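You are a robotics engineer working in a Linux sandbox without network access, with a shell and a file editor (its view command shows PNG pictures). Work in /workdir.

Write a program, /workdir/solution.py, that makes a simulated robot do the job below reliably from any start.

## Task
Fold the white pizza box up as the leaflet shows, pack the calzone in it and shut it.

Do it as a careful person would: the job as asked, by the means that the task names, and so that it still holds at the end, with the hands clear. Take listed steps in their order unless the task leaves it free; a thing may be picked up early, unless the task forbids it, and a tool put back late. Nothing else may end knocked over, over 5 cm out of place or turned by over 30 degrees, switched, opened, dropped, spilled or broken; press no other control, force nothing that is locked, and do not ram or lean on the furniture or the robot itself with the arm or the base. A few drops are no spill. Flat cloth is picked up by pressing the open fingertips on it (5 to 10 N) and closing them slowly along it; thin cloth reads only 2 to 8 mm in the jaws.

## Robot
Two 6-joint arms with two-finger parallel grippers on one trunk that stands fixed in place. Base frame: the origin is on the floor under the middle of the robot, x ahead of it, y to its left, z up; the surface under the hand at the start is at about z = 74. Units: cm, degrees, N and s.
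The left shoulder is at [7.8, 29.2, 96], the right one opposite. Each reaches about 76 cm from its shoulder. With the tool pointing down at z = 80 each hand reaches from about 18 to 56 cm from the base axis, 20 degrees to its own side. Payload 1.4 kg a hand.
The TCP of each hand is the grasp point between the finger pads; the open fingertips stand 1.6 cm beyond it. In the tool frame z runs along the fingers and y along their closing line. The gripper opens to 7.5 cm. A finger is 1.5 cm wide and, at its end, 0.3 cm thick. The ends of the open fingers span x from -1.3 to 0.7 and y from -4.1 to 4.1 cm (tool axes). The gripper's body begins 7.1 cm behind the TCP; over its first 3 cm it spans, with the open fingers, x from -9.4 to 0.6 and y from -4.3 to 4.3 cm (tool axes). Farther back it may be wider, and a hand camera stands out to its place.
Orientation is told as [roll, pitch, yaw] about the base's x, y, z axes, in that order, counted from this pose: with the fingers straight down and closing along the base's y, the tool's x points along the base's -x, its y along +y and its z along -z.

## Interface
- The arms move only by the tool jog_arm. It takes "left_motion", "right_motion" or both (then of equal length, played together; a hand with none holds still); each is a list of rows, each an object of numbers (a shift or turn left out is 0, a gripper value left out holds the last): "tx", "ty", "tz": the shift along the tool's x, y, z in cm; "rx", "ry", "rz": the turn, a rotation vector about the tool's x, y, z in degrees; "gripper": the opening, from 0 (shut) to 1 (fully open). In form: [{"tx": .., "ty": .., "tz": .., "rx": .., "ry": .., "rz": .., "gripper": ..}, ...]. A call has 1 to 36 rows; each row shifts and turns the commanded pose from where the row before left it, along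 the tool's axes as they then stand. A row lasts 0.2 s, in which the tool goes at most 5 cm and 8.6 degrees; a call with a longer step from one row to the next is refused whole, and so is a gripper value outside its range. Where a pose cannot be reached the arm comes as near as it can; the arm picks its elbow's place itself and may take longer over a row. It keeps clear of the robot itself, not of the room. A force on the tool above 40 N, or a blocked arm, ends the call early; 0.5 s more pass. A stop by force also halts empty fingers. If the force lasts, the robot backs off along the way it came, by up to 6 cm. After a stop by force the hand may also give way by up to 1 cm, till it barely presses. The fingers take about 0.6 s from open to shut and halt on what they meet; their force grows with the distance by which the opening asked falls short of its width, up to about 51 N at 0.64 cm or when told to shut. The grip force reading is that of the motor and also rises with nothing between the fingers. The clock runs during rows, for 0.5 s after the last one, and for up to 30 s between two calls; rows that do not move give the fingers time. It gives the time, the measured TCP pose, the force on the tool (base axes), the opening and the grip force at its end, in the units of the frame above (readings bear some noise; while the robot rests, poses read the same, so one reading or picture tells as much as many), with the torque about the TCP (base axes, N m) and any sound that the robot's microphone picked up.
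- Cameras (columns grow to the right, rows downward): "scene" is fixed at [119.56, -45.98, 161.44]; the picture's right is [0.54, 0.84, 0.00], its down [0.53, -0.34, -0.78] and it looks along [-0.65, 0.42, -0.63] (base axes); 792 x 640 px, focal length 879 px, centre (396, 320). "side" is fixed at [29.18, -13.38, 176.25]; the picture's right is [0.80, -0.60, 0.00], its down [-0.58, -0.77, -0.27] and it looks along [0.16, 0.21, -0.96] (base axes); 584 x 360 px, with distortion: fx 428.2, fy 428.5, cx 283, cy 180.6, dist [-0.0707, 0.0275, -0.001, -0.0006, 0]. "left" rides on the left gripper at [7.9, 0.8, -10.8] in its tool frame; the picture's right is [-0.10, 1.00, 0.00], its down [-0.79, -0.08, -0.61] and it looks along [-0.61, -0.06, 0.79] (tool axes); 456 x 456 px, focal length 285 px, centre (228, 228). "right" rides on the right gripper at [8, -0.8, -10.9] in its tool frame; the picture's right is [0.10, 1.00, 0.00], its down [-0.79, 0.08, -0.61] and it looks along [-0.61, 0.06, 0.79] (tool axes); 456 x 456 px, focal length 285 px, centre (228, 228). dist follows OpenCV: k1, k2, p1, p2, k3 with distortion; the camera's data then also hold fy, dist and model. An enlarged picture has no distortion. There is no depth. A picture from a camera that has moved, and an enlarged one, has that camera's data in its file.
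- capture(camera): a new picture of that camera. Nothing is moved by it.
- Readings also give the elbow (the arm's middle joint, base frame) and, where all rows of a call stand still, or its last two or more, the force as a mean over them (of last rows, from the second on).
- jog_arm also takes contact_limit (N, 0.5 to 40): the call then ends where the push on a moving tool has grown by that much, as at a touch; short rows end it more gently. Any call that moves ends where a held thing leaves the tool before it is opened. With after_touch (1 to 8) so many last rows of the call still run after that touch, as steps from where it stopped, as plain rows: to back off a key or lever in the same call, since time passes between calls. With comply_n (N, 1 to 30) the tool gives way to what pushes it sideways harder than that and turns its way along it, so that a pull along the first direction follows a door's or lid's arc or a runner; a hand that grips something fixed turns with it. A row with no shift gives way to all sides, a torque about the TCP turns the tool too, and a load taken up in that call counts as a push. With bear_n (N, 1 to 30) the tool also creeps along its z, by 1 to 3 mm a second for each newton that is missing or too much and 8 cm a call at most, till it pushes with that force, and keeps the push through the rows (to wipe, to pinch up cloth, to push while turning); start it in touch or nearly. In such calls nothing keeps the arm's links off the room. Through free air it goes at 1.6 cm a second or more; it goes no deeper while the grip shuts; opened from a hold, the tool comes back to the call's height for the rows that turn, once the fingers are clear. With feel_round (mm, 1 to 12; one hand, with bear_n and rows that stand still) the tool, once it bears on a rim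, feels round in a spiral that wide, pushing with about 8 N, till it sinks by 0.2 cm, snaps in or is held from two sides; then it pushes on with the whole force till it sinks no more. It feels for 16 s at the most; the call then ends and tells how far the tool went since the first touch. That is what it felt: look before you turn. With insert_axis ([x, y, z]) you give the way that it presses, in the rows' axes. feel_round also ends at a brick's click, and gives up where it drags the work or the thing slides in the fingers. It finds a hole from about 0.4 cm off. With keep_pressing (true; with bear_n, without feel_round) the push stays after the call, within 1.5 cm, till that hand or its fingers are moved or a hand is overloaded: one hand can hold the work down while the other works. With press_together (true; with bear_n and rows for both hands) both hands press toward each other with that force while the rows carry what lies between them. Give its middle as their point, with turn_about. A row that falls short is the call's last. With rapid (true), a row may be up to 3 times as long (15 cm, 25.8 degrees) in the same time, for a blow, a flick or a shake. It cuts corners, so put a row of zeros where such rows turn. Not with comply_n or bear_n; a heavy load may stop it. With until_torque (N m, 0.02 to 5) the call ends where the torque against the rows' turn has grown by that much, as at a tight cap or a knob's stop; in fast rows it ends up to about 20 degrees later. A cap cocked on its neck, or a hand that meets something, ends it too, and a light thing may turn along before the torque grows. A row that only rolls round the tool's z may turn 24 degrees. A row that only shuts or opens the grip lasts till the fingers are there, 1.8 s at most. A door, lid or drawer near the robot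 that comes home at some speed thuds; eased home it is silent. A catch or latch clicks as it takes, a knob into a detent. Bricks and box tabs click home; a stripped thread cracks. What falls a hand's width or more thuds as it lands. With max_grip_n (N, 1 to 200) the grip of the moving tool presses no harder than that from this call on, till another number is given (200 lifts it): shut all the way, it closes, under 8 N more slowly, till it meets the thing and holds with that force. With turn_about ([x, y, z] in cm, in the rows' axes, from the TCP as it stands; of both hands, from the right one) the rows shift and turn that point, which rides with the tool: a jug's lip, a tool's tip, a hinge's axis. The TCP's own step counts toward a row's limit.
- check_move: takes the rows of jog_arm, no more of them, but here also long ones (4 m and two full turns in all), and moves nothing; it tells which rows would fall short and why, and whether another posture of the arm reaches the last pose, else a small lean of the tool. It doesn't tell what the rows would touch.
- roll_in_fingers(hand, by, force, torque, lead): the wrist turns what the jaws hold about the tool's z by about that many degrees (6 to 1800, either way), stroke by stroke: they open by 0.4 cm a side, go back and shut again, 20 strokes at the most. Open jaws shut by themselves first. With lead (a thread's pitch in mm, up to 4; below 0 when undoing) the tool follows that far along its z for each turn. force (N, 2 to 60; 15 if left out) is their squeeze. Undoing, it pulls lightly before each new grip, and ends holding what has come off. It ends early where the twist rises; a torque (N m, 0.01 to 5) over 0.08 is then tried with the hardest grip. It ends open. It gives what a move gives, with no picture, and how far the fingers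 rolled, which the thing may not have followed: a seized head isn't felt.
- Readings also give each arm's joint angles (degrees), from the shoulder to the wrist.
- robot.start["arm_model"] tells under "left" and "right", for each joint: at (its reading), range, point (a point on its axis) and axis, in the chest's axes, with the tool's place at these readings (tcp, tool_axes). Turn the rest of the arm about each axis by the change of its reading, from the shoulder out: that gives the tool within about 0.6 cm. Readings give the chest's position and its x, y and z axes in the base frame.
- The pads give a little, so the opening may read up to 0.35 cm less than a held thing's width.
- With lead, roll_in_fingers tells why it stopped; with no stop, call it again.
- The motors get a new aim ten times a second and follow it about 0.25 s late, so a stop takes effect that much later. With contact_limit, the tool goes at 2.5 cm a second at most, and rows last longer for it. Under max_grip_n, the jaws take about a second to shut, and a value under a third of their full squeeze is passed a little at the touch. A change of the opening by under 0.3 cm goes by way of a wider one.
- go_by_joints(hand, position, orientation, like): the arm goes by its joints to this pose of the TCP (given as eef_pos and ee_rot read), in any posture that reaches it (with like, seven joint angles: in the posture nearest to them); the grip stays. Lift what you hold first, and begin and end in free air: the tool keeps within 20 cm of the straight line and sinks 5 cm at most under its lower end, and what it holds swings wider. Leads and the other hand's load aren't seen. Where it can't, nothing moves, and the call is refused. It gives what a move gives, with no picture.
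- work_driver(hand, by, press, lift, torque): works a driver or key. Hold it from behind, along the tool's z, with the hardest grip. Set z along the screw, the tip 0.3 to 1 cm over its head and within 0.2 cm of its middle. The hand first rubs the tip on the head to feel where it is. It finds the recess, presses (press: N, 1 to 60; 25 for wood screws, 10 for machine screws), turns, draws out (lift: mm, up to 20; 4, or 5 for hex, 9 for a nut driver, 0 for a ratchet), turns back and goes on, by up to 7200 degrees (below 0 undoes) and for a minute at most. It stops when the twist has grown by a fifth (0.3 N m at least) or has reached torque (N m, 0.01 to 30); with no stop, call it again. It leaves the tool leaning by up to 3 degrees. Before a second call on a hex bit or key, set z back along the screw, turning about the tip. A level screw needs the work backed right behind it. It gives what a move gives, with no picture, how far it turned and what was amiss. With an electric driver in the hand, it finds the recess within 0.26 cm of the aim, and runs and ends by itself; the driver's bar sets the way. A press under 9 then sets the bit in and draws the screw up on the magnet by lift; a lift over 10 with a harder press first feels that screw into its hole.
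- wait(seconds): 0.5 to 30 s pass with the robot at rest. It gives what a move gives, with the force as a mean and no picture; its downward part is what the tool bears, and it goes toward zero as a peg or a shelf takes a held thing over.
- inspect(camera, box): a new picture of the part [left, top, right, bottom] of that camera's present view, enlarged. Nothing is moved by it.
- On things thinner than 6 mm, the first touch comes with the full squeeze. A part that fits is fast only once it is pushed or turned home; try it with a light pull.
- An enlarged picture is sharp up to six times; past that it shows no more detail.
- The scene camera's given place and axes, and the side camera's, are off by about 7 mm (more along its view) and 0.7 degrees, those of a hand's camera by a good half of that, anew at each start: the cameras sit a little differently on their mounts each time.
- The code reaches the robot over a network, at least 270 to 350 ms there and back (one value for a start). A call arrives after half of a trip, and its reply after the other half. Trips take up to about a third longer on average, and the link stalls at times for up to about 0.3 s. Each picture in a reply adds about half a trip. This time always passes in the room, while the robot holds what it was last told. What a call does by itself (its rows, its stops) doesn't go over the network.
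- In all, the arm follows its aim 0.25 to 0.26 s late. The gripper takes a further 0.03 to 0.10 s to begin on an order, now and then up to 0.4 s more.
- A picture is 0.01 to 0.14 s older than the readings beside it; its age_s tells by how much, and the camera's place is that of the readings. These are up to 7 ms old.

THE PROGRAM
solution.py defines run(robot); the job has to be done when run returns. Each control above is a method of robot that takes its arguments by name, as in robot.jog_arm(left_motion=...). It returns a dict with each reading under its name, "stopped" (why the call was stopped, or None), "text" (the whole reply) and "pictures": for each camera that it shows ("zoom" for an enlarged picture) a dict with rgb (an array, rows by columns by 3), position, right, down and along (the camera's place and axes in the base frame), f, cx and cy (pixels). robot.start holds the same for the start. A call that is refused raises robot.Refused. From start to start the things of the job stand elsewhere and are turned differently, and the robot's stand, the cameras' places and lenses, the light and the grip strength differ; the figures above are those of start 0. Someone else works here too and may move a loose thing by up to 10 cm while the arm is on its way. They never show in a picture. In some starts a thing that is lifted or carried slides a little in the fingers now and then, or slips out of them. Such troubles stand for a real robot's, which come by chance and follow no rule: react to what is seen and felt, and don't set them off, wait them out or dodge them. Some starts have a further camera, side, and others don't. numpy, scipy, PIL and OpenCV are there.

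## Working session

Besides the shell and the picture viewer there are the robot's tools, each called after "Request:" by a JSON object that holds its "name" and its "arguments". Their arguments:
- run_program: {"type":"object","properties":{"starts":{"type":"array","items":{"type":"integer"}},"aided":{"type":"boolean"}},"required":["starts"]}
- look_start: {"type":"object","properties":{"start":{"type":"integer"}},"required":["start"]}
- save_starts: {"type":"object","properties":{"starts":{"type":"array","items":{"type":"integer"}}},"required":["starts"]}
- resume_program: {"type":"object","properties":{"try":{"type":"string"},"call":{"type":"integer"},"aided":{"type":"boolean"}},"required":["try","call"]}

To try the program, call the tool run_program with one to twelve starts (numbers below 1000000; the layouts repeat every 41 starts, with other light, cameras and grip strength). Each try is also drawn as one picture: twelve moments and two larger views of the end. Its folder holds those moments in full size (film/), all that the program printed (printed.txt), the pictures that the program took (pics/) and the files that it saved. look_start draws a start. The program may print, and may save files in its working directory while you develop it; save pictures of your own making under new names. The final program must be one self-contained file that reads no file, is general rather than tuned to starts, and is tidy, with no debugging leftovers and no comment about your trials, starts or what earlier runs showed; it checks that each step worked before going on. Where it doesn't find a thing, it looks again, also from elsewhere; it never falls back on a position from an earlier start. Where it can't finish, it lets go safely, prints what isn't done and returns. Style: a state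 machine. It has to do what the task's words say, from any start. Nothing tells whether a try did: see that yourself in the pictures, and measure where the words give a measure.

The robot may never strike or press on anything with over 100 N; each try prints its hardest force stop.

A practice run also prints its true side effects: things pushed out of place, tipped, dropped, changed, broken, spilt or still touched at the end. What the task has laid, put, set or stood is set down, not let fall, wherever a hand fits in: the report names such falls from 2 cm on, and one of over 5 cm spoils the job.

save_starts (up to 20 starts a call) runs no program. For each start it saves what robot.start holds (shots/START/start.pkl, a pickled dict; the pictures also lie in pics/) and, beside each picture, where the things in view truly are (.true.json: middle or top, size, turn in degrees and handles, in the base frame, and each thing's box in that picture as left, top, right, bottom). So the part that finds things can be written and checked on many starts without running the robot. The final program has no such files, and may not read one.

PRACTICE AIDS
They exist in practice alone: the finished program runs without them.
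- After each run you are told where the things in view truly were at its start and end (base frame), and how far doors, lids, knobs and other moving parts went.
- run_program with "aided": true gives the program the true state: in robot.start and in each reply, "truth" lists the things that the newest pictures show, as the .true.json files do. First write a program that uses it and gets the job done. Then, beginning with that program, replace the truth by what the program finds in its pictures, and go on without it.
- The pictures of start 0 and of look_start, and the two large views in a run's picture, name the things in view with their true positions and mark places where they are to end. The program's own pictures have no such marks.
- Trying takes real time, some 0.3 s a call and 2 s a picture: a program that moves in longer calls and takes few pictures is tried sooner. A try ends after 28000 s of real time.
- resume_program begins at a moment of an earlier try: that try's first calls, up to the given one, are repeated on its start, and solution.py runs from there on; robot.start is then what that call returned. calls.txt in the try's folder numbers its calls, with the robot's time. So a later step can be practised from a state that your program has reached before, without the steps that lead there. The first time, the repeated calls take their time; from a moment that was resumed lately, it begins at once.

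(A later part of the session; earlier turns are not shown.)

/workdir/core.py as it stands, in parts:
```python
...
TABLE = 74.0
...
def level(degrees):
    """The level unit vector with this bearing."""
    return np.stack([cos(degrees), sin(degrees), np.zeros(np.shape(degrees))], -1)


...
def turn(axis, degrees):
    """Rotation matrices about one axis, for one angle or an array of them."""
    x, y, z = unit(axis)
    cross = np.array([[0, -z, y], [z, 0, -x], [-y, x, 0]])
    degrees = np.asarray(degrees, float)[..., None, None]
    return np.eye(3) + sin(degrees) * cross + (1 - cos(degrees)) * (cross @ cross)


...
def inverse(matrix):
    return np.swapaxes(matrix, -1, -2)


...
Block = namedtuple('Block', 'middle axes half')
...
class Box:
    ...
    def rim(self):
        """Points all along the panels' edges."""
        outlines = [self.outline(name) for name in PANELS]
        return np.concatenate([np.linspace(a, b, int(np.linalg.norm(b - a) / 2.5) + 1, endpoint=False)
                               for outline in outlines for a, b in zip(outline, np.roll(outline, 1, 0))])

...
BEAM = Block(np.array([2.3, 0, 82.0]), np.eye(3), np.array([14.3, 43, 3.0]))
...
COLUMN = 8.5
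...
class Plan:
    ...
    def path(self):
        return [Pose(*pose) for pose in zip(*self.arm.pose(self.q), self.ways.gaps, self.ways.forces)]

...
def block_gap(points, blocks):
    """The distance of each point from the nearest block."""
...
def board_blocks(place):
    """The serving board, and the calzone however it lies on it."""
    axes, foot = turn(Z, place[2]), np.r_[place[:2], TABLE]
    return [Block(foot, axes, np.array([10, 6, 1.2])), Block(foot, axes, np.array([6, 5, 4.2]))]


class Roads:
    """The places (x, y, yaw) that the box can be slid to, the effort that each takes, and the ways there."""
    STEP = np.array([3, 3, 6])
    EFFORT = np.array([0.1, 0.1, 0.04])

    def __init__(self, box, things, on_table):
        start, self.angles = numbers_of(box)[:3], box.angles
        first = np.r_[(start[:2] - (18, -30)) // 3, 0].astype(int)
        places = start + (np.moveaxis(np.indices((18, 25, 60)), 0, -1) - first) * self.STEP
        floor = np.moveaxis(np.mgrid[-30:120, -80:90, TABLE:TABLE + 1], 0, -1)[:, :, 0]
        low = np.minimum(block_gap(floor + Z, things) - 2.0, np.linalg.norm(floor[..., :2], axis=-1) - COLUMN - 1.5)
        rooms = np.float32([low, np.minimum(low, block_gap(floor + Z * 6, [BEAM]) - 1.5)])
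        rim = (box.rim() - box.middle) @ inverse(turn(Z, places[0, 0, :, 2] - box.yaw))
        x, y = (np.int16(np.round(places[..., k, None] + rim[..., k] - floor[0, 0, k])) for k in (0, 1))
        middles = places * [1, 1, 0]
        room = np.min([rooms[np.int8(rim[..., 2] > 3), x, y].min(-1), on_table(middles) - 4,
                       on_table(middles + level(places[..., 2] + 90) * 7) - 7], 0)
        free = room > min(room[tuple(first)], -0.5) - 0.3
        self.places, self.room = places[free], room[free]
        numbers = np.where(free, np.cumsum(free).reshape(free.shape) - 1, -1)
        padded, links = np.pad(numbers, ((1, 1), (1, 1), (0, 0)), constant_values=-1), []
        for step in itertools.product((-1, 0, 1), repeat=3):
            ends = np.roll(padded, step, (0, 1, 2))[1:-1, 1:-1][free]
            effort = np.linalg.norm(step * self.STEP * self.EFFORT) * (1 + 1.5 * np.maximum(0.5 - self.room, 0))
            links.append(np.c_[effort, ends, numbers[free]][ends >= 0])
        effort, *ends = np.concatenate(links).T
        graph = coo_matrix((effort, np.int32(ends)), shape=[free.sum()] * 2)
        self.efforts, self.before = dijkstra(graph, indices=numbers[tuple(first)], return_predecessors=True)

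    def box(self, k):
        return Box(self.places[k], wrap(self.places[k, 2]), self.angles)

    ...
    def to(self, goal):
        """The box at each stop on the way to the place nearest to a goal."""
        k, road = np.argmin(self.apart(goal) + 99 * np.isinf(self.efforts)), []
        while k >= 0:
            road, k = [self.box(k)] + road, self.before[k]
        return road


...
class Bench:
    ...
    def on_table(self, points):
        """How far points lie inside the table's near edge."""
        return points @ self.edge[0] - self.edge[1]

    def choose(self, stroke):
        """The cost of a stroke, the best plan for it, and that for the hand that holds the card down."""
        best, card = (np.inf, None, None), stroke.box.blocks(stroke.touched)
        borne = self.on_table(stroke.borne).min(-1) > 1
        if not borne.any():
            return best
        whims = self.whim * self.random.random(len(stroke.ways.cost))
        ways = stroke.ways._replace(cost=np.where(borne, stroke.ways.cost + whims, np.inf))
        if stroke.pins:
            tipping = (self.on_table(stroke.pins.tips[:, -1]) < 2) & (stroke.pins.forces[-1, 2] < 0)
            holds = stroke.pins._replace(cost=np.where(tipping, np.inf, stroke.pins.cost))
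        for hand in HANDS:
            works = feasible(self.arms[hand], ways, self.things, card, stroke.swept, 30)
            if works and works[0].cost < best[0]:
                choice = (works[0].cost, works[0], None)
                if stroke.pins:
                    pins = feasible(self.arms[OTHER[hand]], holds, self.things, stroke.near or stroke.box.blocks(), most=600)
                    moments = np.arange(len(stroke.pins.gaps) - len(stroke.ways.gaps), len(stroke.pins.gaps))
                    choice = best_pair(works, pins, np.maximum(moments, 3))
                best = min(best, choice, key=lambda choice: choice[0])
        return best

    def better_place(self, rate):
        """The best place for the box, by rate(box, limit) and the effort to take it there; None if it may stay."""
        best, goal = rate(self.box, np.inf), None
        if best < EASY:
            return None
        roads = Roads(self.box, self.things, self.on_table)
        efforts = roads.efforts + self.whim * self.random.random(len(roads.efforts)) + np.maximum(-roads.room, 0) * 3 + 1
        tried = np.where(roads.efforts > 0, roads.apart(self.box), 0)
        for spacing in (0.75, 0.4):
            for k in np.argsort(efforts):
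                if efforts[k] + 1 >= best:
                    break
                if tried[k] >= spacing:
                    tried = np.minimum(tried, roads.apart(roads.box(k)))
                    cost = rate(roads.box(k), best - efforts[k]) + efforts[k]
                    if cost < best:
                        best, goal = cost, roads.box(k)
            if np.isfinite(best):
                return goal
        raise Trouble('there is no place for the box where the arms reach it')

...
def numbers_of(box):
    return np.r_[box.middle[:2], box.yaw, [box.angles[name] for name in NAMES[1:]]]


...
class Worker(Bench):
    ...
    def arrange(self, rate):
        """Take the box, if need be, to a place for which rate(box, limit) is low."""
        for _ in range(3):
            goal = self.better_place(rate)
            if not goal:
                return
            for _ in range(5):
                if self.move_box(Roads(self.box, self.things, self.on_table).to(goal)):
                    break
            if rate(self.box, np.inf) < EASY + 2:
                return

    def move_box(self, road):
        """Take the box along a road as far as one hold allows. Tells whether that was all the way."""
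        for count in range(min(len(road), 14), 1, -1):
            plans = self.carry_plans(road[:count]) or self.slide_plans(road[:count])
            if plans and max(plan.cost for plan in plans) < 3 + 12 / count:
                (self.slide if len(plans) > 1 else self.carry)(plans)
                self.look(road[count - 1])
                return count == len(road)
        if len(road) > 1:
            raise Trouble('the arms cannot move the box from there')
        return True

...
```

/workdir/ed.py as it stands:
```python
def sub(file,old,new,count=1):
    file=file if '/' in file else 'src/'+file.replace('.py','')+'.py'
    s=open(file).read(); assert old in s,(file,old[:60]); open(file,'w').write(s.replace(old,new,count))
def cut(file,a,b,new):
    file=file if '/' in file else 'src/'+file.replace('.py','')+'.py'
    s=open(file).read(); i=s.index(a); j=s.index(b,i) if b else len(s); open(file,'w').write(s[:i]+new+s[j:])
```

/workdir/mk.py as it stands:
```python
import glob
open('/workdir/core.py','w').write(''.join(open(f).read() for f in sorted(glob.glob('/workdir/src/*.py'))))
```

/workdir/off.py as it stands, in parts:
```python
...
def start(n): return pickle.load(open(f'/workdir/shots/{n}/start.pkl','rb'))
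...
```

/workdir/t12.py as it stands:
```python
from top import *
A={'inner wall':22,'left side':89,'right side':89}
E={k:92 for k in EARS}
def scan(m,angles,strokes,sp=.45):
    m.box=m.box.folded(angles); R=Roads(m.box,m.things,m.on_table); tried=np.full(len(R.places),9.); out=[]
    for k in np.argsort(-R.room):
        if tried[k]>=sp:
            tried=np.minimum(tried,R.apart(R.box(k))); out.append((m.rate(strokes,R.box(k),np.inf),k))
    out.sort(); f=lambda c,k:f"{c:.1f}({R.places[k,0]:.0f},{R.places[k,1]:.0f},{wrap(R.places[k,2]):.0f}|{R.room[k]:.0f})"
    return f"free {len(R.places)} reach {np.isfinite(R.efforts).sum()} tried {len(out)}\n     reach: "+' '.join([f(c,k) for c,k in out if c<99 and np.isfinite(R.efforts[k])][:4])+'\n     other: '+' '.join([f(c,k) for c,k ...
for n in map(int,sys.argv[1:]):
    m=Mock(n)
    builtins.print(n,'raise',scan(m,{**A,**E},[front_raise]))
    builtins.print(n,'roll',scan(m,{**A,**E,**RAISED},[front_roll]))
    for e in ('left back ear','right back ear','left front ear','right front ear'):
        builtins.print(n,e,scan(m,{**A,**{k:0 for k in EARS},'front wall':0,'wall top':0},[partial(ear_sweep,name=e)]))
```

```bash
cd /workdir && cat > /tmp/e.py <<'EOF'
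import sys; sys.path.insert(0,'/workdir')
from ed import *
cut('e_plan',"class Roads:","        numbers = np.where(free",'''def floor_gap(points, block):
    """The distance of points from a block's footprint."""
    return block_gap(points, [block._replace(half=block.half * [1, 1, 0] + Z * 99)])


class Roads:
    """The places (x, y, yaw) that the box can be slid to, the effort that each takes, and the ways there.

    The room at a place is what the box has beyond a comfortable margin; it may fall short of that by TIGHT.
    """
    STEP = np.array([2, 2, 4])
    EFFORT = np.array([0.1, 0.1, 0.04])
    TIGHT = 2.4

    def __init__(self, box, leaflet, board, on_table):
        start, self.angles = numbers_of(box)[:3], box.angles
        first = np.r_[(start[:2] - (18, -30)) // 2, 0].astype(int)
        places = start + (np.moveaxis(np.indices((26, 37, 90)), 0, -1) - first) * self.STEP
        floor = np.moveaxis(np.mgrid[-30:120, -80:90, TABLE:TABLE + 1], 0, -1)[:, :, 0]
        stand = Block(np.r_[leaflet[:2], TABLE], turn(Z, leaflet[2]), np.array([21, 9.5, 0]))
        plank, calzone = (floor_gap(floor, block) for block in board_blocks(board))
        middling = np.min([floor_gap(floor, stand) - 2, calzone - 2, 2 * (np.hypot(*floor.T[:2]).T - COLUMN - 2)], 0)
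        rooms = np.float32([np.minimum(middling, plank - 1.6), middling,
                            np.minimum(middling, 2 * (floor_gap(floor, BEAM) - 1.5))])
        rim = (box.rim() - box.middle) @ inverse(turn(Z, places[0, 0, :, 2] - box.yaw))
        x, y = (np.int16(np.round(np.float32(places[..., k, None] - floor[0, 0, k]) + np.float32(rim[..., k]))) for k in (0, 1))
        middles = places * [1, 1, 0]
        room = np.min([rooms[np.digitize(rim[..., 2], (1.7, 3.5)), x, y].min(-1), on_table(middles) - 5,
                       on_table(middles + level(places[..., 2] + 90) * 7) - 7], 0)
        free = room > min(room[tuple(first)] - 0.2, -self.TIGHT)
        self.places, self.room = places[free], room[free]
''')
sub('e_plan',"(1 + 1.5 * np.maximum(0.5 - self.room, 0))","(1 + np.maximum(0.5 - self.room, 0) ** 2)")
sub('f_work',"roads = Roads(self.box, self.things, self.on_table)","roads = self.roads()")
sub('f_work',"np.maximum(-roads.room, 0) * 3 + 1","np.maximum(-roads.room, 0) * 2 + 1")
sub('f_work',"    def choose(self, stroke):",'''    def roads(self):
        return Roads(self.box, self.leaflet, self.board, self.on_table)

    def choose(self, stroke):''')
sub('j_work',"Roads(self.box, self.things, self.on_table).to(goal)","self.roads().to(goal)")
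sub('j_work',"""        for count in range(min(len(road), 14), 1, -1):""","""        for count in sorted({min(len(road), count) for count in (20, 16, 13, 10, 8, 6, 5, 4, 3, 2)} - {1}, reverse=True):""")
sub('j_work',"< 3 + 12 / count","< 3 + 18 / count")
sub('c_box',"np.linalg.norm(b - a) / 2.5) + 1","np.linalg.norm(b - a) / 2) + 1")
sub('./t12.py',"Roads(m.box,m.things,m.on_table)","m.roads()")
EOF
python3 /tmp/e.py && python3 mk.py; grep -n "Roads(" core.py; (timeout 500 python3 mock.py 0 3 10 20 8 > /tmp/m1.txt 2>&1 &) ; timeout 500 python3 mock.py 17 28 27 4 9 > /tmp/m2.txt 2>&1; sleep 20; cat /tmp/m1.txt /tmp/m2.txt
```

```text
847:        return Roads(self.box, self.leaflet, self.board, self.on_table)
0 cpu 24 sim 947 calls 374 [29,15,58 1s] S iw:1 ls:2 ls:1 rs:0 rs:1 ls:3 rs:8 rs:12 [39,-5,2 2s] Cl ls:2 fw:0 lf:0 lf:1 llw:1 [39,-11,-10 3s] Cr llw:2 [39,-9,18 0s] Cr rlw:0 rlw:2 [39,-3,6 1s] Cr bw:0 bw:2 bw:2 <DONE>
3 cpu 17 sim 611 calls 250 iw:2 [26,14,66 0s] S ls:8 ls:1 rs:1 rs:1 ls:3 rs:13 [44,6,74 1s] Cr ls:5 rs:2 [30,6,18 1s] Cl fw:1 [32,-8,6 1s] Cr lf:0 lf:1 <folding the wings of the lid: there is no place for the box where the arms reach it> <folding the wings of the lid: there is no place for the box where the arms reach it> <folding the wings of the lid: there is no place for the box where the arms reach it>
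10 cpu 6 sim 261 calls 93 iw:4 ls:2 ls:1 rs:0 rs:2 [35,24,54 1s] Cl ls:9 <folding the ears in: there is no place for the box where the arms reach it> <folding the ears in: there is no place for the box where the arms reach it> <folding the ears in: there is no place for the box where the arms reach it>
20 cpu 26 sim 954 calls 383 iw:4 ls:2 ls:2 rs:0 rs:3 rs:8 rs:8 [36,25,100 1s] Cl ls:5 [44,25,100 1s] Cl ls:3 [32,9,12 1s] Cl Cl fw:0 lf:1 [38,3,12 2s] Cr lf:2 [38,9,0 0s] Cl llw:1 [32,1,-24 4s] Cr llw:4 [40,-3,16 1s] Cr rlw:2 rlw:1 bw:0 bw:2 bw:2 <DONE>
8 cpu 27 sim 942 calls 382 iw:0 [38,8,36 1s] S ls:0 ls:1 rs:0 rs:1 ls:1 rs:2 [34,-10,12 2s] Cl rs:2 [40,-10,0 1s] Cr ls:2 [34,-10,-12 1s] Cr fw:1 lf:0 lf:1 llw:3 [40,-16,-12 5s] Cr llw:2 [32,-10,8 0s] Cr rlw:0 rlw:3 bw:0 bw:2 bw:2 <DONE>
17 cpu 23 sim 987 calls 395 iw:1 [27,19,77 0s] S ls:1 ls:1 rs:0 rs:2 [35,15,49 1s] Cl ls:2 rs:4 rs:4 [51,11,85 1s] Cl ls:3 [29,3,9 1s] Cl Cl fw:1 [29,-3,-3 0s] Cr lf:0 lf:2 [31,-1,-39 1s] Cr llw:4 llw:3 [33,-9,13 1s] Cr rlw:0 rlw:3 [31,-3,1 1s] Cr bw:0 bw:4 bw:4 <DONE>
28 cpu 34 sim 1050 calls 435 [26,16,47 1s] S iw:1 [32,22,47 0s] S ls:1 [38,22,59 2s] S ls:1 rs:0 [38,16,71 1s] Cl rs:1 rs:3 rs:5 [36,8,39 2s] Cl ls:1 [42,-4,3 4s] Cr ls:2 [36,2,3 1s] Cr fw:0 lf:0 lf:3 [42,2,15 1s] Cl llw:0 [48,-4,15 3s] Cr llw:2 [42,-4,27 0s] Cr rlw:0 rlw:1 [42,2,15 1s] Cr bw:0 bw:2 bw:2 <DONE>
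27 cpu 29 sim 1023 calls 412 [24,15,57 0s] S iw:1 [30,15,69 1s] S ls:1 ls:1 rs:0 rs:1 rs:4 ls:12 [42,13,85 1s] Cl ls:3 rs:5 [28,9,13 2s] Cl fw:1 [34,3,13 0s] Cr lf:1 lf:2 [32,-1,-15 1s] Cr llw:2 [32,-3,-35 1s] Cr llw:3 [42,5,29 1s] Cl rlw:1 [32,-5,1 1s] Cl rlw:2 [30,1,-11 1s] Cr bw:0 [30,5,5 1s] Cr bw:2 bw:2 <DONE>
4 cpu 37 sim 1057 calls 441 iw:1 [49,29,-37 1s] S ls:1 [41,15,-45 5s] S S ls:1 rs:3 rs:1 ls:2 rs:2 [43,15,7 5s] Cl ls:1 rs:3 [43,5,-25 3s] Cl fw:1 lf:1 [41,-1,-13 2s] Cl lf:4 [63,9,35 1s] Cl llw:1 llw:2 [57,9,47 0s] Cl rlw:0 rlw:5 [51,9,35 3s] Cl bw:1 [45,9,23 1s] Cl bw:2 bw:2 <DONE>
9 cpu 47 sim 1132 calls 457 [51,24,3 0s] S iw:1 [51,22,47 1s] S ls:1 ls:2 [49,16,59 0s] Cl rs:1 rs:3 [45,12,23 2s] Cl rs:2 ls:1 ls:3 [45,20,-17 2s] Cl rs:2 [45,14,-29 1s] Cl fw:1 [45,8,-17 0s] Cl lf:1 [41,-6,-9 2s] Cl lf:1 [65,38,67 2s] Cl Cl llw:1 [61,24,91 3s] Cl llw:1 rlw:0 rlw:2 [55,12,103 11s] Cl bw:2 [45,4,151 7s] Cl bw:2 bw:2 <DONE>
```

```bash
cd /workdir && for s in 129 130; do echo == $s; grep roll_front runs/087_start$s*/trace.txt | head -44 | tail -36 | cut -d' ' -f1,3- | cut -c1-200; done; grep -h "click" runs/087_start*/log.txt | cut -c1-100 | head -30
```

```text
== 129
403 l goal(-4.0 5.0 3.6) lag(-0.2 0.2 -0.3) rot(1 1 0) f(0 0 0) w0.00 | fw52 ls91 lfe89 lbe95 rs90 rfe92 rbe93 b(0.1 0.2 0.2) 
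405 l goal(-4.0 5.0 0.6) lag(0.3 -0.2 0.2) rot(-1 -1 0) f(0 0 -16) w0.00 | b(0.1 0.2 0.2) 
409 r goal(-5.0 -17.4 8.5) lag(-0.1 0.0 -0.2) rot(0 -0 -0) f(0 0 0) w4.09 | b(0.5 -0.1 -0.2) 
411 r goal(-5.0 -15.3 6.8) lag(0.2 0.2 -0.0) rot(0 -0 -0) f(0 0 0) w4.09 | fw56 wt3 iw35 b(0.5 -0.1 -0.2) 
413 r goal(-5.0 -10.8 6.9) lag(0.1 0.1 -0.0) rot(0 -1 -0) f(-0 2 0) w4.06 | fw88 b(0.5 -0.1 -0.2) 
415 r goal(-5.0 -8.8 6.7) lag(0.1 0.6 -0.2) rot(0 -1 0) f(0 2 -0) w4.06 | fw90 wt10 iw48 b(0.5 -0.1 -0.2) 
417 r goal(-5.0 -8.8 6.7) lag(0.1 0.2 -0.1) rot(0 -0 -0) f(0 4 -1) w4.06 | iw51 b(0.5 -0.1 -0.2) 
419 r goal(-5.0 -7.5 5.8) lag(0.2 0.1 -0.6) rot(-1 -1 0) f(-0 3 -1) w4.06 | wt15 iw65 lfe92 b(0.5 -0.1 -0.2) 
421 r goal(-5.0 -7.5 5.8) lag(0.2 0.1 -0.5) rot(-0 -1 0) f(0 3 -3) w4.09 | b(0.5 -0.1 -0.2) 
423 r goal(-5.0 -7.5 4.7) lag(0.1 -0.0 0.1) rot(-1 -0 -0) f(0 3 -6) w4.09 | iw101 b(0.5 -0.1 -0.2) 
425 r goal(-5.0 -7.7 3.9) lag(-0.0 -0.1 0.1) rot(-0 -0 0) f(0 3 -5) w3.71 | wt12 iw120 b(0.5 -0.1 -0.2) 
427 r goal(-5.0 -8.0 3.1) lag(0.1 0.1 -0.0) rot(0 -0 -0) f(0 3 -5) w2.38 | iw136 rfe90 b(0.5 -0.1 -0.2) 
429 r goal(-5.0 -8.4 2.5) lag(0.0 -0.2 -0.5) rot(-0 0 -0) f(0 3 -5) w1.86 | wt23 b(0.5 -0.1 -0.2) 
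431 r goal(-5.0 -8.7 2.0) lag(0.2 0.2 -1.1) rot(0 -1 0) f(0 0 0) w0.84 | wt56 iw123 b(0.5 -0.1 -0.2) 
433 r goal(-5.0 -8.7 2.0) lag(0.4 0.3 -0.6) rot(1 -1 -0) f(0 0 -20) w0.81 | wt58 b(0.5 -0.1 -0.2) 
435 r goal(-5.0 -8.7 2.0) lag(0.4 0.3 -0.6) rot(1 -1 0) f(0 0 -20) w1.30 | wt69 iw109 lfe90 b(0.5 -0.1 -0.2) 
437 r goal(-5.0 -8.7 2.0) lag(-0.3 0.3 -1.0) rot(-1 -0 -2) f(0 0 0) w1.13 | wt58 iw121 b(0.8 -0.0 0.5) 
439 r goal(-5.0 -8.7 2.0) lag(-0.2 0.4 0.1) rot(1 1 -3) f(0 0 -22) w1.16 | wt70 iw108 b(0.8 0.1 0.5) 
441 r goal(-5.0 -8.7 2.0) lag(-0.1 0.2 -0.1) rot(0 0 -2) f(0 0 -22) w1.36 | b(0.8 0.1 0.5) 
443 r goal(-5.0 -8.7 2.0) lag(-1.8 -0.1 -0.3) rot(-5 3 -4) f(0 0 0) w1.48 | wt59 iw120 b(1.3 0.7 3.3) 
445 r goal(-5.0 -8.7 2.0) lag(-1.3 -0.2 -0.2) rot(-0 3 -2) f(0 0 0) w0.81 | b(1.1 0.5 2.1) 
447 r goal(-5.0 -8.7 2.0) lag(-0.9 -0.1 0.5) rot(-1 3 -2) f(0 0 -28) w0.96 | wt80 iw100 b(1.1 0.4 1.8) 
449 r goal(-5.0 -8.7 2.0) lag(-0.8 -0.2 0.4) rot(-1 2 -0) f(0 0 -28) w1.39 | wt88 iw92 b(1.1 0.4 1.8) 
451 r goal(-5.0 -8.7 10.5) lag(0.2 0.3 0.7) rot(1 -1 0) f(0 0 0) w3.39 | b(1.1 0.4 1.8) 
== 130
536 r goal(-5.0 -7.5 5.8) lag(0.4 0.0 -0.3) rot(-0 -1 -0) f(0 3 -2) w4.13 | iw54 b(0.5 0.0 -0.7) 
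538 r goal(-5.0 -7.5 4.7) lag(0.3 -0.2 -0.3) rot(-1 -1 0) f(1 3 -5) w4.03 | wt29 iw72 b(0.5 0.0 -0.7) 
540 r goal(-5.0 -7.7 3.9) lag(0.3 -0.3 -0.1) rot(-1 -0 0) f(1 3 -5) w3.44 | iw95 b(0.5 0.0 -0.7) 
542 r goal(-5.0 -8.1 3.1) lag(0.4 0.0 -0.4) rot(-1 -1 -0) f(0 0 0) w2.49 | fw88 wt26 iw120 lfe92 rfe91 b(0.5 0.0 -0.7) stopped in row 2 (right hand): the held thing left the tool; the commanded pose i
544 r goal(-5.0 -8.1 3.1) lag(0.1 -0.3 0.0) rot(-0 -0 0) f(2 3 -6) w2.52 | fw90 iw123 b(0.5 0.0 -0.7) 
546 r goal(-5.0 -8.5 2.5) lag(0.1 -0.3 -0.2) rot(-1 0 0) f(2 3 -6) w1.73 | iw134 lfe90 b(0.5 0.1 -1.0) 
548 r goal(-5.0 -8.7 2.0) lag(0.1 -0.1 -0.8) rot(0 -0 0) f(0 0 0) w0.84 | wt55 iw124 b(0.6 0.1 -0.7) 
550 r goal(-5.0 -8.7 2.0) lag(0.2 -0.1 -0.4) rot(-0 -1 0) f(0 0 -20) w0.82 | wt58 iw121 b(0.6 0.1 -0.7) 
552 r goal(-5.0 -8.7 2.0) lag(0.1 -0.1 -0.3) rot(0 -1 1) f(0 0 -20) w1.31 | wt69 iw110 b(0.6 0.1 -0.7) 
554 r goal(-5.0 -8.7 2.0) lag(-0.4 0.1 -0.8) rot(-2 0 -1) f(0 0 0) w1.04 | wt59 iw121 b(0.8 0.1 0.5) tilt1 
556 r goal(-5.0 -8.7 2.0) lag(-0.3 0.0 0.2) rot(1 1 -2) f(0 0 -22) w1.06 | wt69 iw109 rfe90 b(1.0 0.2 0.2) 
558 r goal(-5.0 -8.7 2.0) lag(-0.2 -0.6 0.2) rot(-1 1 -1) f(0 0 -22) w1.27 | b(1.0 0.7 -0.4) 
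560 r goal(-5.0 -8.7 2.0) lag(-1.1 -0.5 0.2) rot(-9 3 0) f(0 0 0) w1.69 | iw107 b(1.2 0.6 0.6) out of reach
573 l goal(4.0 3.0 3.5) lag(-0.1 0.4 -0.3) rot(0 0 0) f(0 0 0) w0.00 | fw52 wt40 iw74 b(0.1 -0.1 -0.1) 
575 l goal(4.0 3.0 0.5) lag(0.2 -0.6 0.4) rot(-1 -0 -0) f(0 0 -16) w0.00 | b(0.1 -0.1 -0.1) 
582 r goal(-5.1 -18.2 8.2) lag(0.1 -0.0 -0.2) rot(-0 -0 -0) f(0 0 0) w4.09 | b(0.0 -0.0 -0.0) 
584 r goal(-5.1 -16.0 6.6) lag(0.3 0.1 0.4) rot(-0 -1 -0) f(0 0 0) w4.09 | b(0.0 -0.0 -0.0) 
586 r goal(-5.1 -10.9 7.0) lag(0.3 -0.6 0.1) rot(-1 -1 0) f(0 1 0) w4.09 | b(0.0 -0.0 -0.0) 
588 r goal(-5.1 -10.9 7.0) lag(0.1 -0.4 0.1) rot(-1 -0 0) f(1 0 1) w4.09 | b(0.0 -0.0 -0.0) 
590 r goal(-5.1 -8.9 6.8) lag(-0.0 -0.1 -0.2) rot(-1 0 -0) f(1 -0 1) w4.09 | b(0.0 -0.0 -0.0) 
592 r goal(-5.1 -7.5 5.8) lag(0.1 -0.6 -0.9) rot(-1 0 1) f(0 3 -1) w4.09 | fw60 wt43 iw78 rfe94 b(0.0 -0.0 -0.0) 
594 r goal(-5.1 -7.5 5.8) lag(0.1 -0.7 -0.8) rot(-1 -0 0) f(-0 3 -3) w4.08 | b(0.0 -0.0 -0.0) 
596 r goal(-5.1 -7.5 5.8) lag(-0.1 -0.7 -0.7) rot(-1 -0 0) f(-1 3 -5) w4.07 | b(0.0 -0.0 -0.0) 
598 r goal(-5.1 -7.5 4.7) lag(-0.1 -0.8 -1.4) rot(-2 -0 1) f(-1 3 -9) w4.06 | b(0.0 -0.0 -0.3) 
600 r goal(-5.1 -7.5 4.7) lag(-0.1 -0.8 -1.4) rot(-2 -0 1) f(-2 3 -11) w4.05 | b(0.0 -0.0 -0.3) 
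602 r goal(-5.1 -7.5 4.7) lag(-0.1 -0.8 -1.4) rot(-2 -0 1) f(-2 3 -11) w4.05 | b(0.0 -0.0 -0.3) 
604 r goal(-5.1 -7.7 4.0) lag(-0.0 -0.9 -1.7) rot(-2 -0 1) f(-2 3 -11) w3.40 | b(0.0 -0.0 -0.3) 
606 r goal(-5.1 -7.7 4.0) lag(-0.0 -0.9 -1.7) rot(-2 -0 1) f(-2 3 -11) w3.40 | b(0.0 -0.0 -0.3) 
608 r goal(-5.1 -7.7 4.0) lag(-0.0 -0.9 -1.7) rot(-2 -0 1) f(-2 3 -11) w3.40 | b(0.0 -0.0 -0.3) 
610 r goal(-5.1 -8.1 3.2) lag(0.0 -0.9 -2.3) rot(-2 -0 1) f(-2 3 -11) w2.48 | rfe96 b(0.0 -0.0 -0.3) 
612 r goal(-5.1 -8.1 3.2) lag(0.0 -0.9 -2.3) rot(-2 -0 1) f(-2 3 -11) w2.48 | b(0.0 -0.0 -0.3) 
614 r goal(-5.1 -8.1 3.2) lag(0.0 -0.9 -2.3) rot(-2 -0 1) f(-2 3 -11) w2.48 | b(0.0 -0.0 -0.3) 
616 r goal(-5.1 -8.5 2.6) lag(0.0 -0.9 -2.7) rot(-2 -0 1) f(-2 3 -11) w1.53 | b(0.0 -0.0 -0.3) 
618 r goal(-5.1 -8.5 2.6) lag(0.0 -0.9 -2.7) rot(-2 -0 1) f(-2 3 -11) w1.53 | b(0.0 -0.0 -0.3) 
620 r goal(-5.1 -8.5 2.6) lag(0.0 -0.9 -2.7) rot(-2 -0 1) f(-2 3 -11) w1.53 | b(0.0 -0.0 -0.3) 
622 r goal(-5.1 -8.7 2.1) lag(0.1 -0.3 -3.4) rot(-1 -1 1) f(0 0 0) w0.00 | lfe93 b(0.0 -0.0 -0.3) 
  !! 551 ['heard: click, click']
  !! 501 ['heard: click, click']
  !! 446 ['heard: click, click']
  !! 463 ['heard: click, click']
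  !! 456 ['heard: click, click', 'stopped in row 10 (right hand): the held thing left the tool; the 
  !! 452 ['heard: click, click']
  !! 564 ['heard: click, click']
  !! 434 ['heard: click, click']
```

```bash
cd /workdir && cat src/i_eyes.py
```

```text
# ---------------------------------------------------------------- fitting the box and the cameras to the pictures

# How far off things may be: a camera's mount (degrees and cm), an arm's joints and their sag, and a single picture.
FIXED_DOUBT = np.repeat([0.7, 0.9], 3)
HAND_DOUBT = np.r_[np.repeat([0.4, 0.4], 3), 1.5, 3, 3, 3, 2, 2, 0.01, 0.3, 0.4, 0.8, 1.0, 0.8]
HAND_SLACK, FIXED_SLACK = np.repeat([0.3, 0.1], 3), np.repeat([0.1, 0.07], 3)
# What of a hand covers its own camera's picture, and which of an arm's balls make up one solid part.
PALM_ROW = 0.7
FINGER_CORNERS = np.array([(0.9, -0.25, 0.3), (0.9, 0.6, 0.3), (0.9, 2.5, -7.0), (0.9, 2.5, -9), (-0.9, -0.25, 0.3),
                           (-7, -0.25, -7.5)])
ARM_PARTS = [np.r_[:5], np.r_[5:10], np.r_[10:15], np.r_[14:16, 19:22], np.r_[16:19], np.r_[21:27], np.r_[27:32]]
TOGETHER = {'front wall': ['front wall', 'inner wall'], 'back wall': ['back wall', 'lid']}
# A fit of the box: the panels that the pictures leave in doubt, and the share of its edges that they show.
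Fit = namedtuple('Fit', 'box unsure share')


def spins(axes, points):
    """Twists for a turn of one degree about each of these lines."""
    return np.radians(np.concatenate([axes, np.cross(points, axes)], -1))


def freedoms(axes, point):
    """Twists for turns about three axes through a point, and for shifts along them."""
    return np.r_[spins(axes.T, point), np.c_[np.zeros((3, 3)), axes.T]]


def numbers_of(box):
    return np.r_[box.middle[:2], box.yaw, [box.angles[name] for name in NAMES[1:]]]


def box_from(numbers):
    return Box(numbers[:2], numbers[2], dict(zip(NAMES[1:], numbers[3:].tolist())))


def firm_of(loose):
    """The panels that do not move with these creases."""
    return [name for name in NAMES if not any(name in carried_by(other) for other in loose)]


class Eyes:
    """The cameras, and what has been learnt about their errors and those of the arms that carry them."""

    def __init__(self, hands):
        self.hands, self.arms, start = hands, hands.arms, hands.robot.start
        self.fixed = {name: View(name, picture) for name, picture in start['pictures'].items() if name not in HANDS}
        self.errors = {**{name: np.zeros(6) for name in self.fixed}, **{hand: np.zeros(18) for hand in HANDS}}
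        self.mounts = {}
        for hand, arm in self.arms.items():
            position, axes = View(hand, start['pictures'][hand]).given
            tip, tool_axes = arm.pose(arm.angles(start[f'{hand}_joint angles']))
            self.mounts[hand] = (position - tip) @ tool_axes, tool_axes.T @ axes

    def mounted(self, hand, tip, axes):
        """The place and the axes of a hand's camera."""
        (offset, mount), errors = self.mounts[hand], self.errors[hand]
        return tip + apply(axes, offset + errors[3:6]), axes @ from_vector(errors[:3]) @ mount

    def place(self, view):
        errors = self.errors[view.camera]
        if view.camera in HANDS:
            arm = self.arms[view.camera]
            points, lines, tip, axes = arm.chain(view.read + arm.error(view.read))
            position, turned = self.mounted(view.camera, tip, axes)
            joints = spins(lines, points)
            view.twists = np.r_[freedoms(axes, position), joints, joints * arm.load(view.read)[:, None]]
            view.pivot = points[4]
        else:
            position, turned = view.given[0] + errors[3:], from_vector(errors[:3]) @ view.given[1]
            view.twists = freedoms(np.eye(3), position)
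            view.pivot = position + turned[:, 2] * (TABLE - position[2]) / turned[2, 2]
        spin = from_vector(view.slack[:3])
        view.position, view.axes = view.pivot + spin @ (position - view.pivot) + view.slack[3:], spin @ turned

    def take(self, camera, blocks=(), points=None):
        """A new picture; of a fixed camera, the part round these points."""
        robot, hands = self.hands.robot, self.hands
        if camera in HANDS:
            picture = hands.note(robot.capture(camera=camera))['pictures'][camera]
        else:
            whole = self.fixed[camera]
            size = np.array(whole.rgb.shape[1::-1])
            pixels = np.array([(0, 0), size]) if points is None else whole.project(points).clip(0, size)
            half = size * np.clip((np.ptp(pixels, axis=0) / size).max() / 2 + 0.02, 0.1, 0.5)
            middle = np.clip((pixels.min(0) + pixels.max(0)) / 2, half, size - half)
            part = np.r_[middle - half, middle + half].round().astype(int).tolist()
            picture = hands.note(robot.inspect(camera=camera, box=part))['pictures']['zoom']
        return self.view_of(camera, picture, blocks)

    def view_of(self, camera, picture, blocks):
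        """A picture that has just been taken, without the parts that the robot and these blocks cover."""
        view = View(camera, picture, self.hands.read(camera) if camera in HANDS else None)
        self.place(view)
        for hand, arm in self.arms.items():
            q, gap = self.hands.joints(hand), self.hands.opening(hand)
            if hand == camera:
                tip, axes = arm.pose(q)
                view.hidden[int(len(view.hidden) * PALM_ROW):] = 1
                for side in (1, -1):
                    view.hide(tip + ((FINGER_CORNERS + Y * gap / 2) * [1, side, 1]) @ axes.T)
            else:
                balls = arm.balls(q, gap)
                for part in ARM_PARTS:
                    view.hide_balls(balls[part], RADII[part])
        view.hide_blocks([BEAM, MAST, *blocks])
        return view

    def solve(self, views, box, expected, doubt, scale, learn=False):
        """The box that best fits the views' matches and what is expected, and how far off it may still be."""
        cameras = list(self.errors) if learn else []
        doubts = [doubt] + [HAND_DOUBT if name in HANDS else FIXED_DOUBT for name in cameras]
        doubts += [HAND_SLACK if view.camera in HANDS else FIXED_SLACK for view in views]
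        ends = np.cumsum([len(part) for part in doubts])
        columns = [slice(end - len(part), end) for end, part in zip(ends, doubts)]
        doubts = np.concatenate(doubts)
        for width_now in scale * np.array([4, 2, 1, 1]):
            now = np.concatenate([numbers_of(box) - numbers_of(expected)] + [self.errors[name] for name in cameras]
                                 + [view.slack for view in views])
            normal, pull = np.diag(doubts ** -2.0), -now / doubts ** 2
            axes, shifts = frames_of(box)
            creases = [box.crease(name) for name in NAMES[1:]]
            twists = np.r_[freedoms(np.eye(3), box.middle)[[3, 4, 2]],
                           [spins(np.cross(out, fold), hinge) for hinge, out, fold in creases]]
            for view, own in zip(views, columns[1 + len(cameras):]):
                panels, flat, planes, weights = view.matches
                points, planes = shifts[panels] + apply(axes[panels], flat), planes @ view.axes.T
                misses, lines = dot(planes, points - view.position), np.c_[np.cross(points, planes), planes]
                slopes = np.zeros((len(misses), len(doubts)))
                slopes[:, columns[0]] = lines @ twists.T * np.c_[np.ones((len(misses), 3)), CARRIES[panels]]
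                slopes[:, own] = -lines @ freedoms(np.eye(3), view.pivot).T
                if learn:
                    slopes[:, columns[1 + cameras.index(view.camera)]] = -lines @ view.twists.T
                noise = 0.1 + 1.2 * np.linalg.norm(points - view.position, axis=-1) / view.f
                weights = weights / noise ** 2 / (1 + (misses / width_now) ** 2) ** 2
                normal += slopes.T @ (slopes * weights[:, None])
                pull -= slopes.T @ (weights * misses)
            now = now + np.linalg.solve(normal, pull)
            box = box_from(numbers_of(expected) + now[columns[0]])
            for name, part in zip(cameras, columns[1:]):
                self.errors[name] = now[part]
            for hand, arm in self.arms.items():
                arm.offsets, arm.sag = self.errors[hand][6:12], self.errors[hand][12:]
            for view, own in zip(views, columns[1 + len(cameras):]):
                view.slack = now[own]
                self.place(view)
        return box, np.sqrt(np.diag(np.linalg.inv(normal)))[columns[0]]

    def agreement(self, views, box, names=NAMES):
        """For each panel, how many edge points should show, and how many do."""
        due, shown = np.zeros((2, len(NAMES)))
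        for view in views:
            edges = edges_of(box, view.position, names)
            support = view.support(edges, 0.15)
            weights = edges.weights * np.isfinite(support)
            due += np.bincount(edges.panels, weights, len(NAMES))
            shown += np.bincount(edges.panels, weights * np.nan_to_num(support), len(NAMES))
        return due, shown

    def refine(self, views, box, expected, doubt, reaches, names=NAMES, learn=False):
        for reach in reaches:
            for view in views:
                view.match(box, reach, names)
            box, left = self.solve(views, box, expected, doubt, reach / 2, learn)
        return box, left

    @staticmethod
    def scan(views, box, name, expected):
        """The box with a crease at the angle that the pictures bear out best; some creases are tried together."""
        if name == 'front wall':
            trials = [front_folded(box, wall, slope - wall) for wall in range(0, 75, 6) for slope in range(0, 230, 7)
                      if -4 < slope - wall < 100 + wall] + [box.folded(LATCHED)]
        elif name == 'back wall':
            trials = [box.folded({name: wall, 'lid': slope - wall}) for wall in range(0, 95, 11)
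                      for slope in range(0, 185, 4) if -10 < slope - wall < min(100, wall + 30)]
        else:
            trials = [box.folded({name: angle}) for angle in np.arange(-49, 137, 3.5)]

        names, reach, usual = (NAMES, 0.3, 0.7) if name in TOGETHER else (carried_by(name), 0.2, 0.4)

        def merit(trial):
            score = -2 * np.log1p((numbers_of(trial) - numbers_of(expected))[3:] ** 2 / 20 ** 2).sum()
            for view in views:
                edges = edges_of(trial, view.position, names)
                score += np.nansum(edges.weights * (view.support(edges, reach) - usual))
            return score + 12 * (trial is box)

        return max(trials + [box] * (name in TOGETHER), key=merit)

    def borne_out(self, views, box, name):
        """Whether the pictures show a panel, with those that hang on it, where this box has them."""
        due, shown = self.agreement(views, box, carried_by(name))
        return shown.sum() > max(6, 0.45 * due.sum())

    def locate(self, views, expected, loose=(), start=None, shift=0.6):
        """Fit the box, which may have shifted a little, and whose loose creases may be far from what is expected."""
        doubt = np.r_[shift, shift, 3 * shift, [0.7] * (len(NAMES) - 1)]
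        self.relax(views)
        box, _ = self.refine(views, start or expected, start or expected, doubt, (2 * shift, shift, 0.3), firm_of(loose))
        placed, scanned = Box(box.middle, box.yaw, expected.angles), []
        doubt[3:] = [0.3 if name in expected.settled else 1.0 if abs(expected.angles[name]) < 3 else 2.5
                     for name in NAMES[1:]]
        found = loose
        for name in loose:
            box = self.scan(views, box, name, expected)
        for _ in range(2):
            scanned += [crease for name in found for crease in TOGETHER.get(name, [name])]
            doubt[3:][np.isin(NAMES[1:], scanned)] = 25
            placed = placed.folded({'wall top': box.angles['wall top']})
            box, left = self.refine(views, box, placed, doubt, (0.4, 0.25))
            due, shown = self.agreement(views, box)
            share, count, found = shown.sum() / (due.sum() + 5), shown.sum(), []
            for name, d, s in zip(NAMES, due, shown):
                if d > 12 and s < 0.3 * d and share > 0.4 and name not in (*scanned, *box.settled, 'base', 'wall top'):
                    trial = self.scan(views, box, name, expected)
                    if self.borne_out(views, trial, name):
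                        box, found = trial, found + [name]
            if not found:
                break
        unsure = [name for k, name in enumerate(NAMES[1:]) if name in scanned and not (name in FRONT and box.latched)
                  and (left[k + 3] > 2.2 + 2 * (name in FRONT) or not self.borne_out(views, box, name))]
        if share < 0.5 or count < 20 or left[:2].max() > 0.25:
            unsure = ['base']
        return Fit(box.folded(LATCHED) if box.latched else box, unsure, share)

    def search(self, views, expected, loose):
        """Fit the box, which may be a good way from where it is expected."""
        fits = []
        for view in views:
            edges = edges_of(expected, view.position, firm_of(loose))
            shape = Shape((edges.points - expected.middle)[::3] @ expected.axes, edges.across[::3] @ expected.axes)
            place, score = hunt([view], [view.channel(WHITE, 1.5)], shape, numbers_of(expected)[:3], (14, 14, 35), 1)
            if score > 0.03:
                fits.append(self.locate(views, expected, loose, Box(place, place[2], expected.angles)))
        best = max(fits, key=lambda fit: fit.share, default=Fit(expected, ['base'], 0))
        return self.locate(views, expected, loose, best.box)

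    def align(self, views, new, box):
        """Learn the errors of the cameras and the arms from pictures of the flat blank, some of which are new."""
        doubt = np.r_[5, 5, 10, [0.4] * (len(NAMES) - 1)]
        for view in new:
            place, _ = hunt([view], [view.channel(WHITE, 1.5)], shape_of(box), numbers_of(box)[:3], (4, 4, 8))
            view.match(Box(place, place[2]), 1.0)
        flat = Box(box.middle, box.yaw)
        for reach in (1.2, 0.7, 0.4, 0.2):
            box, _ = self.solve(views, box, flat, doubt, reach / 2, True)
            for view in views if reach < 0.3 else new:
                view.match(box, reach)
        return self.solve(views, box, flat, doubt, 0.1, True)[0]

    def shows(self, view, box):
        due, shown = self.agreement([view], box)
        return shown.sum() > 0.6 * due.sum() + 10

    def find_blank(self, views):
        """Find the flat blank anywhere, either way round, and learn first errors of the cameras from it."""
        place, _ = hunt(views, [view.channel(WHITE, 1.5) for view in views], shape_of(Box((0, 0), 0)),
                        np.array([42, 10, 0]), (30, 36, 180), 1.8)
        box = Box(place, place[2])
        for box in (box, Box(box.at(0, 16), box.yaw + 180)):
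            self.errors = {name: errors * 0 for name, errors in self.errors.items()}
            self.relax(views)
            box = self.align(views, views, box)
            due, shown = self.agreement(views, box)
            if shown.sum() > 0.65 * due.sum() + 40:
                return box
        return None

    def relax(self, views):
        """Put the views' cameras where the errors that have been learnt say."""
        for hand, arm in self.arms.items():
            arm.offsets, arm.sag = self.errors[hand][6:12], self.errors[hand][12:]
        for view in views:
            view.slack = np.zeros(6)
            self.place(view)


def find_leaflet(views):
    place, score = hunt(views, [view.channel(WHITE, 1.5) for view in views], LEAFLET_SHAPE, np.array([55, 20, -90]), (36, 60, 90))
    return place if score > 0.15 else None


def find_board(views, near=(58, -5), span=30):
    place, score = hunt(views, [view.channel(DARK, 1.5) for view in views], BOARD_SHAPE, np.r_[near[:2], 0], (span, span, 90))
    return place if score > 0.2 else None


def find_calzone(views, near, span):
    place, score = hunt(views, [view.channel(ORANGE, 1.0) for view in views], CALZONE_SHAPE, np.r_[near[:2], 0], (span, span, 90), 0.2)
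    return place if score > 0.3 else None


def board_rise(view, board):
    """By how much the board seems higher than it is in a close picture, as an arm that reaches far errs in height."""
    image, rises = view.channel(DARK, 1.0), np.arange(-2.7, 2.8, 0.3)
    scores = np.array([hunt([view], [image], BOARD_SHAPE._replace(points=BOARD_SHAPE.points + Z * rise), board,
                            (5, 5, 6), 0.12, 0.15)[1] for rise in rises])
    weights = np.exp((scores - scores.max()) / 0.015 - (rises / 1.5) ** 2 / 2)
    return rises @ weights / weights.sum() * (scores.max() > 0.15)


def find_edge(views, box, facing):
    """The table's near edge, which runs roughly across this bearing: the way in from it, and its distance from the base.

    Laid on the table's plane, all pictures have a step there, with calm wood on one side and a jumble on the other.
    """
    grid = box.middle + np.moveaxis(np.mgrid[-46:8:0.25, -50:50:0.5, :1], 0, -1)[:, :, 0] @ turn(Z, facing).T
    colours = np.array([[view.sample(view.channel(colour, 1.0), view.project(grid)) for colour in (X, Z)] for view in views])
    steps = np.minimum(np.linalg.norm(colours[:, :, 2:] - colours[:, :, :-2], axis=1), 0.3)
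    counts = np.isfinite(steps).sum(0)
    steps, points = (np.nansum(steps, 0) / (counts + 1))[counts > 1], grid[1:-1][counts > 1]
    best = (0.04, None)
    for inward in level(facing + np.arange(-27, 27, 0.5)):
        lines = np.int32(np.round((points @ inward + 50) / 0.25))
        profile = np.bincount(lines, steps) / (np.bincount(lines) + 12)
        scores = np.correlate(profile, np.r_[[0.5 / 20] * 20, 0.25, 0.5, 0.25, 0, [-1.5 / 19] * 19], 'same')
        best = max(best, (scores.max(), (inward, scores.argmax() * 0.25 - 50)), key=lambda found: found[0])
    return best[1]
```

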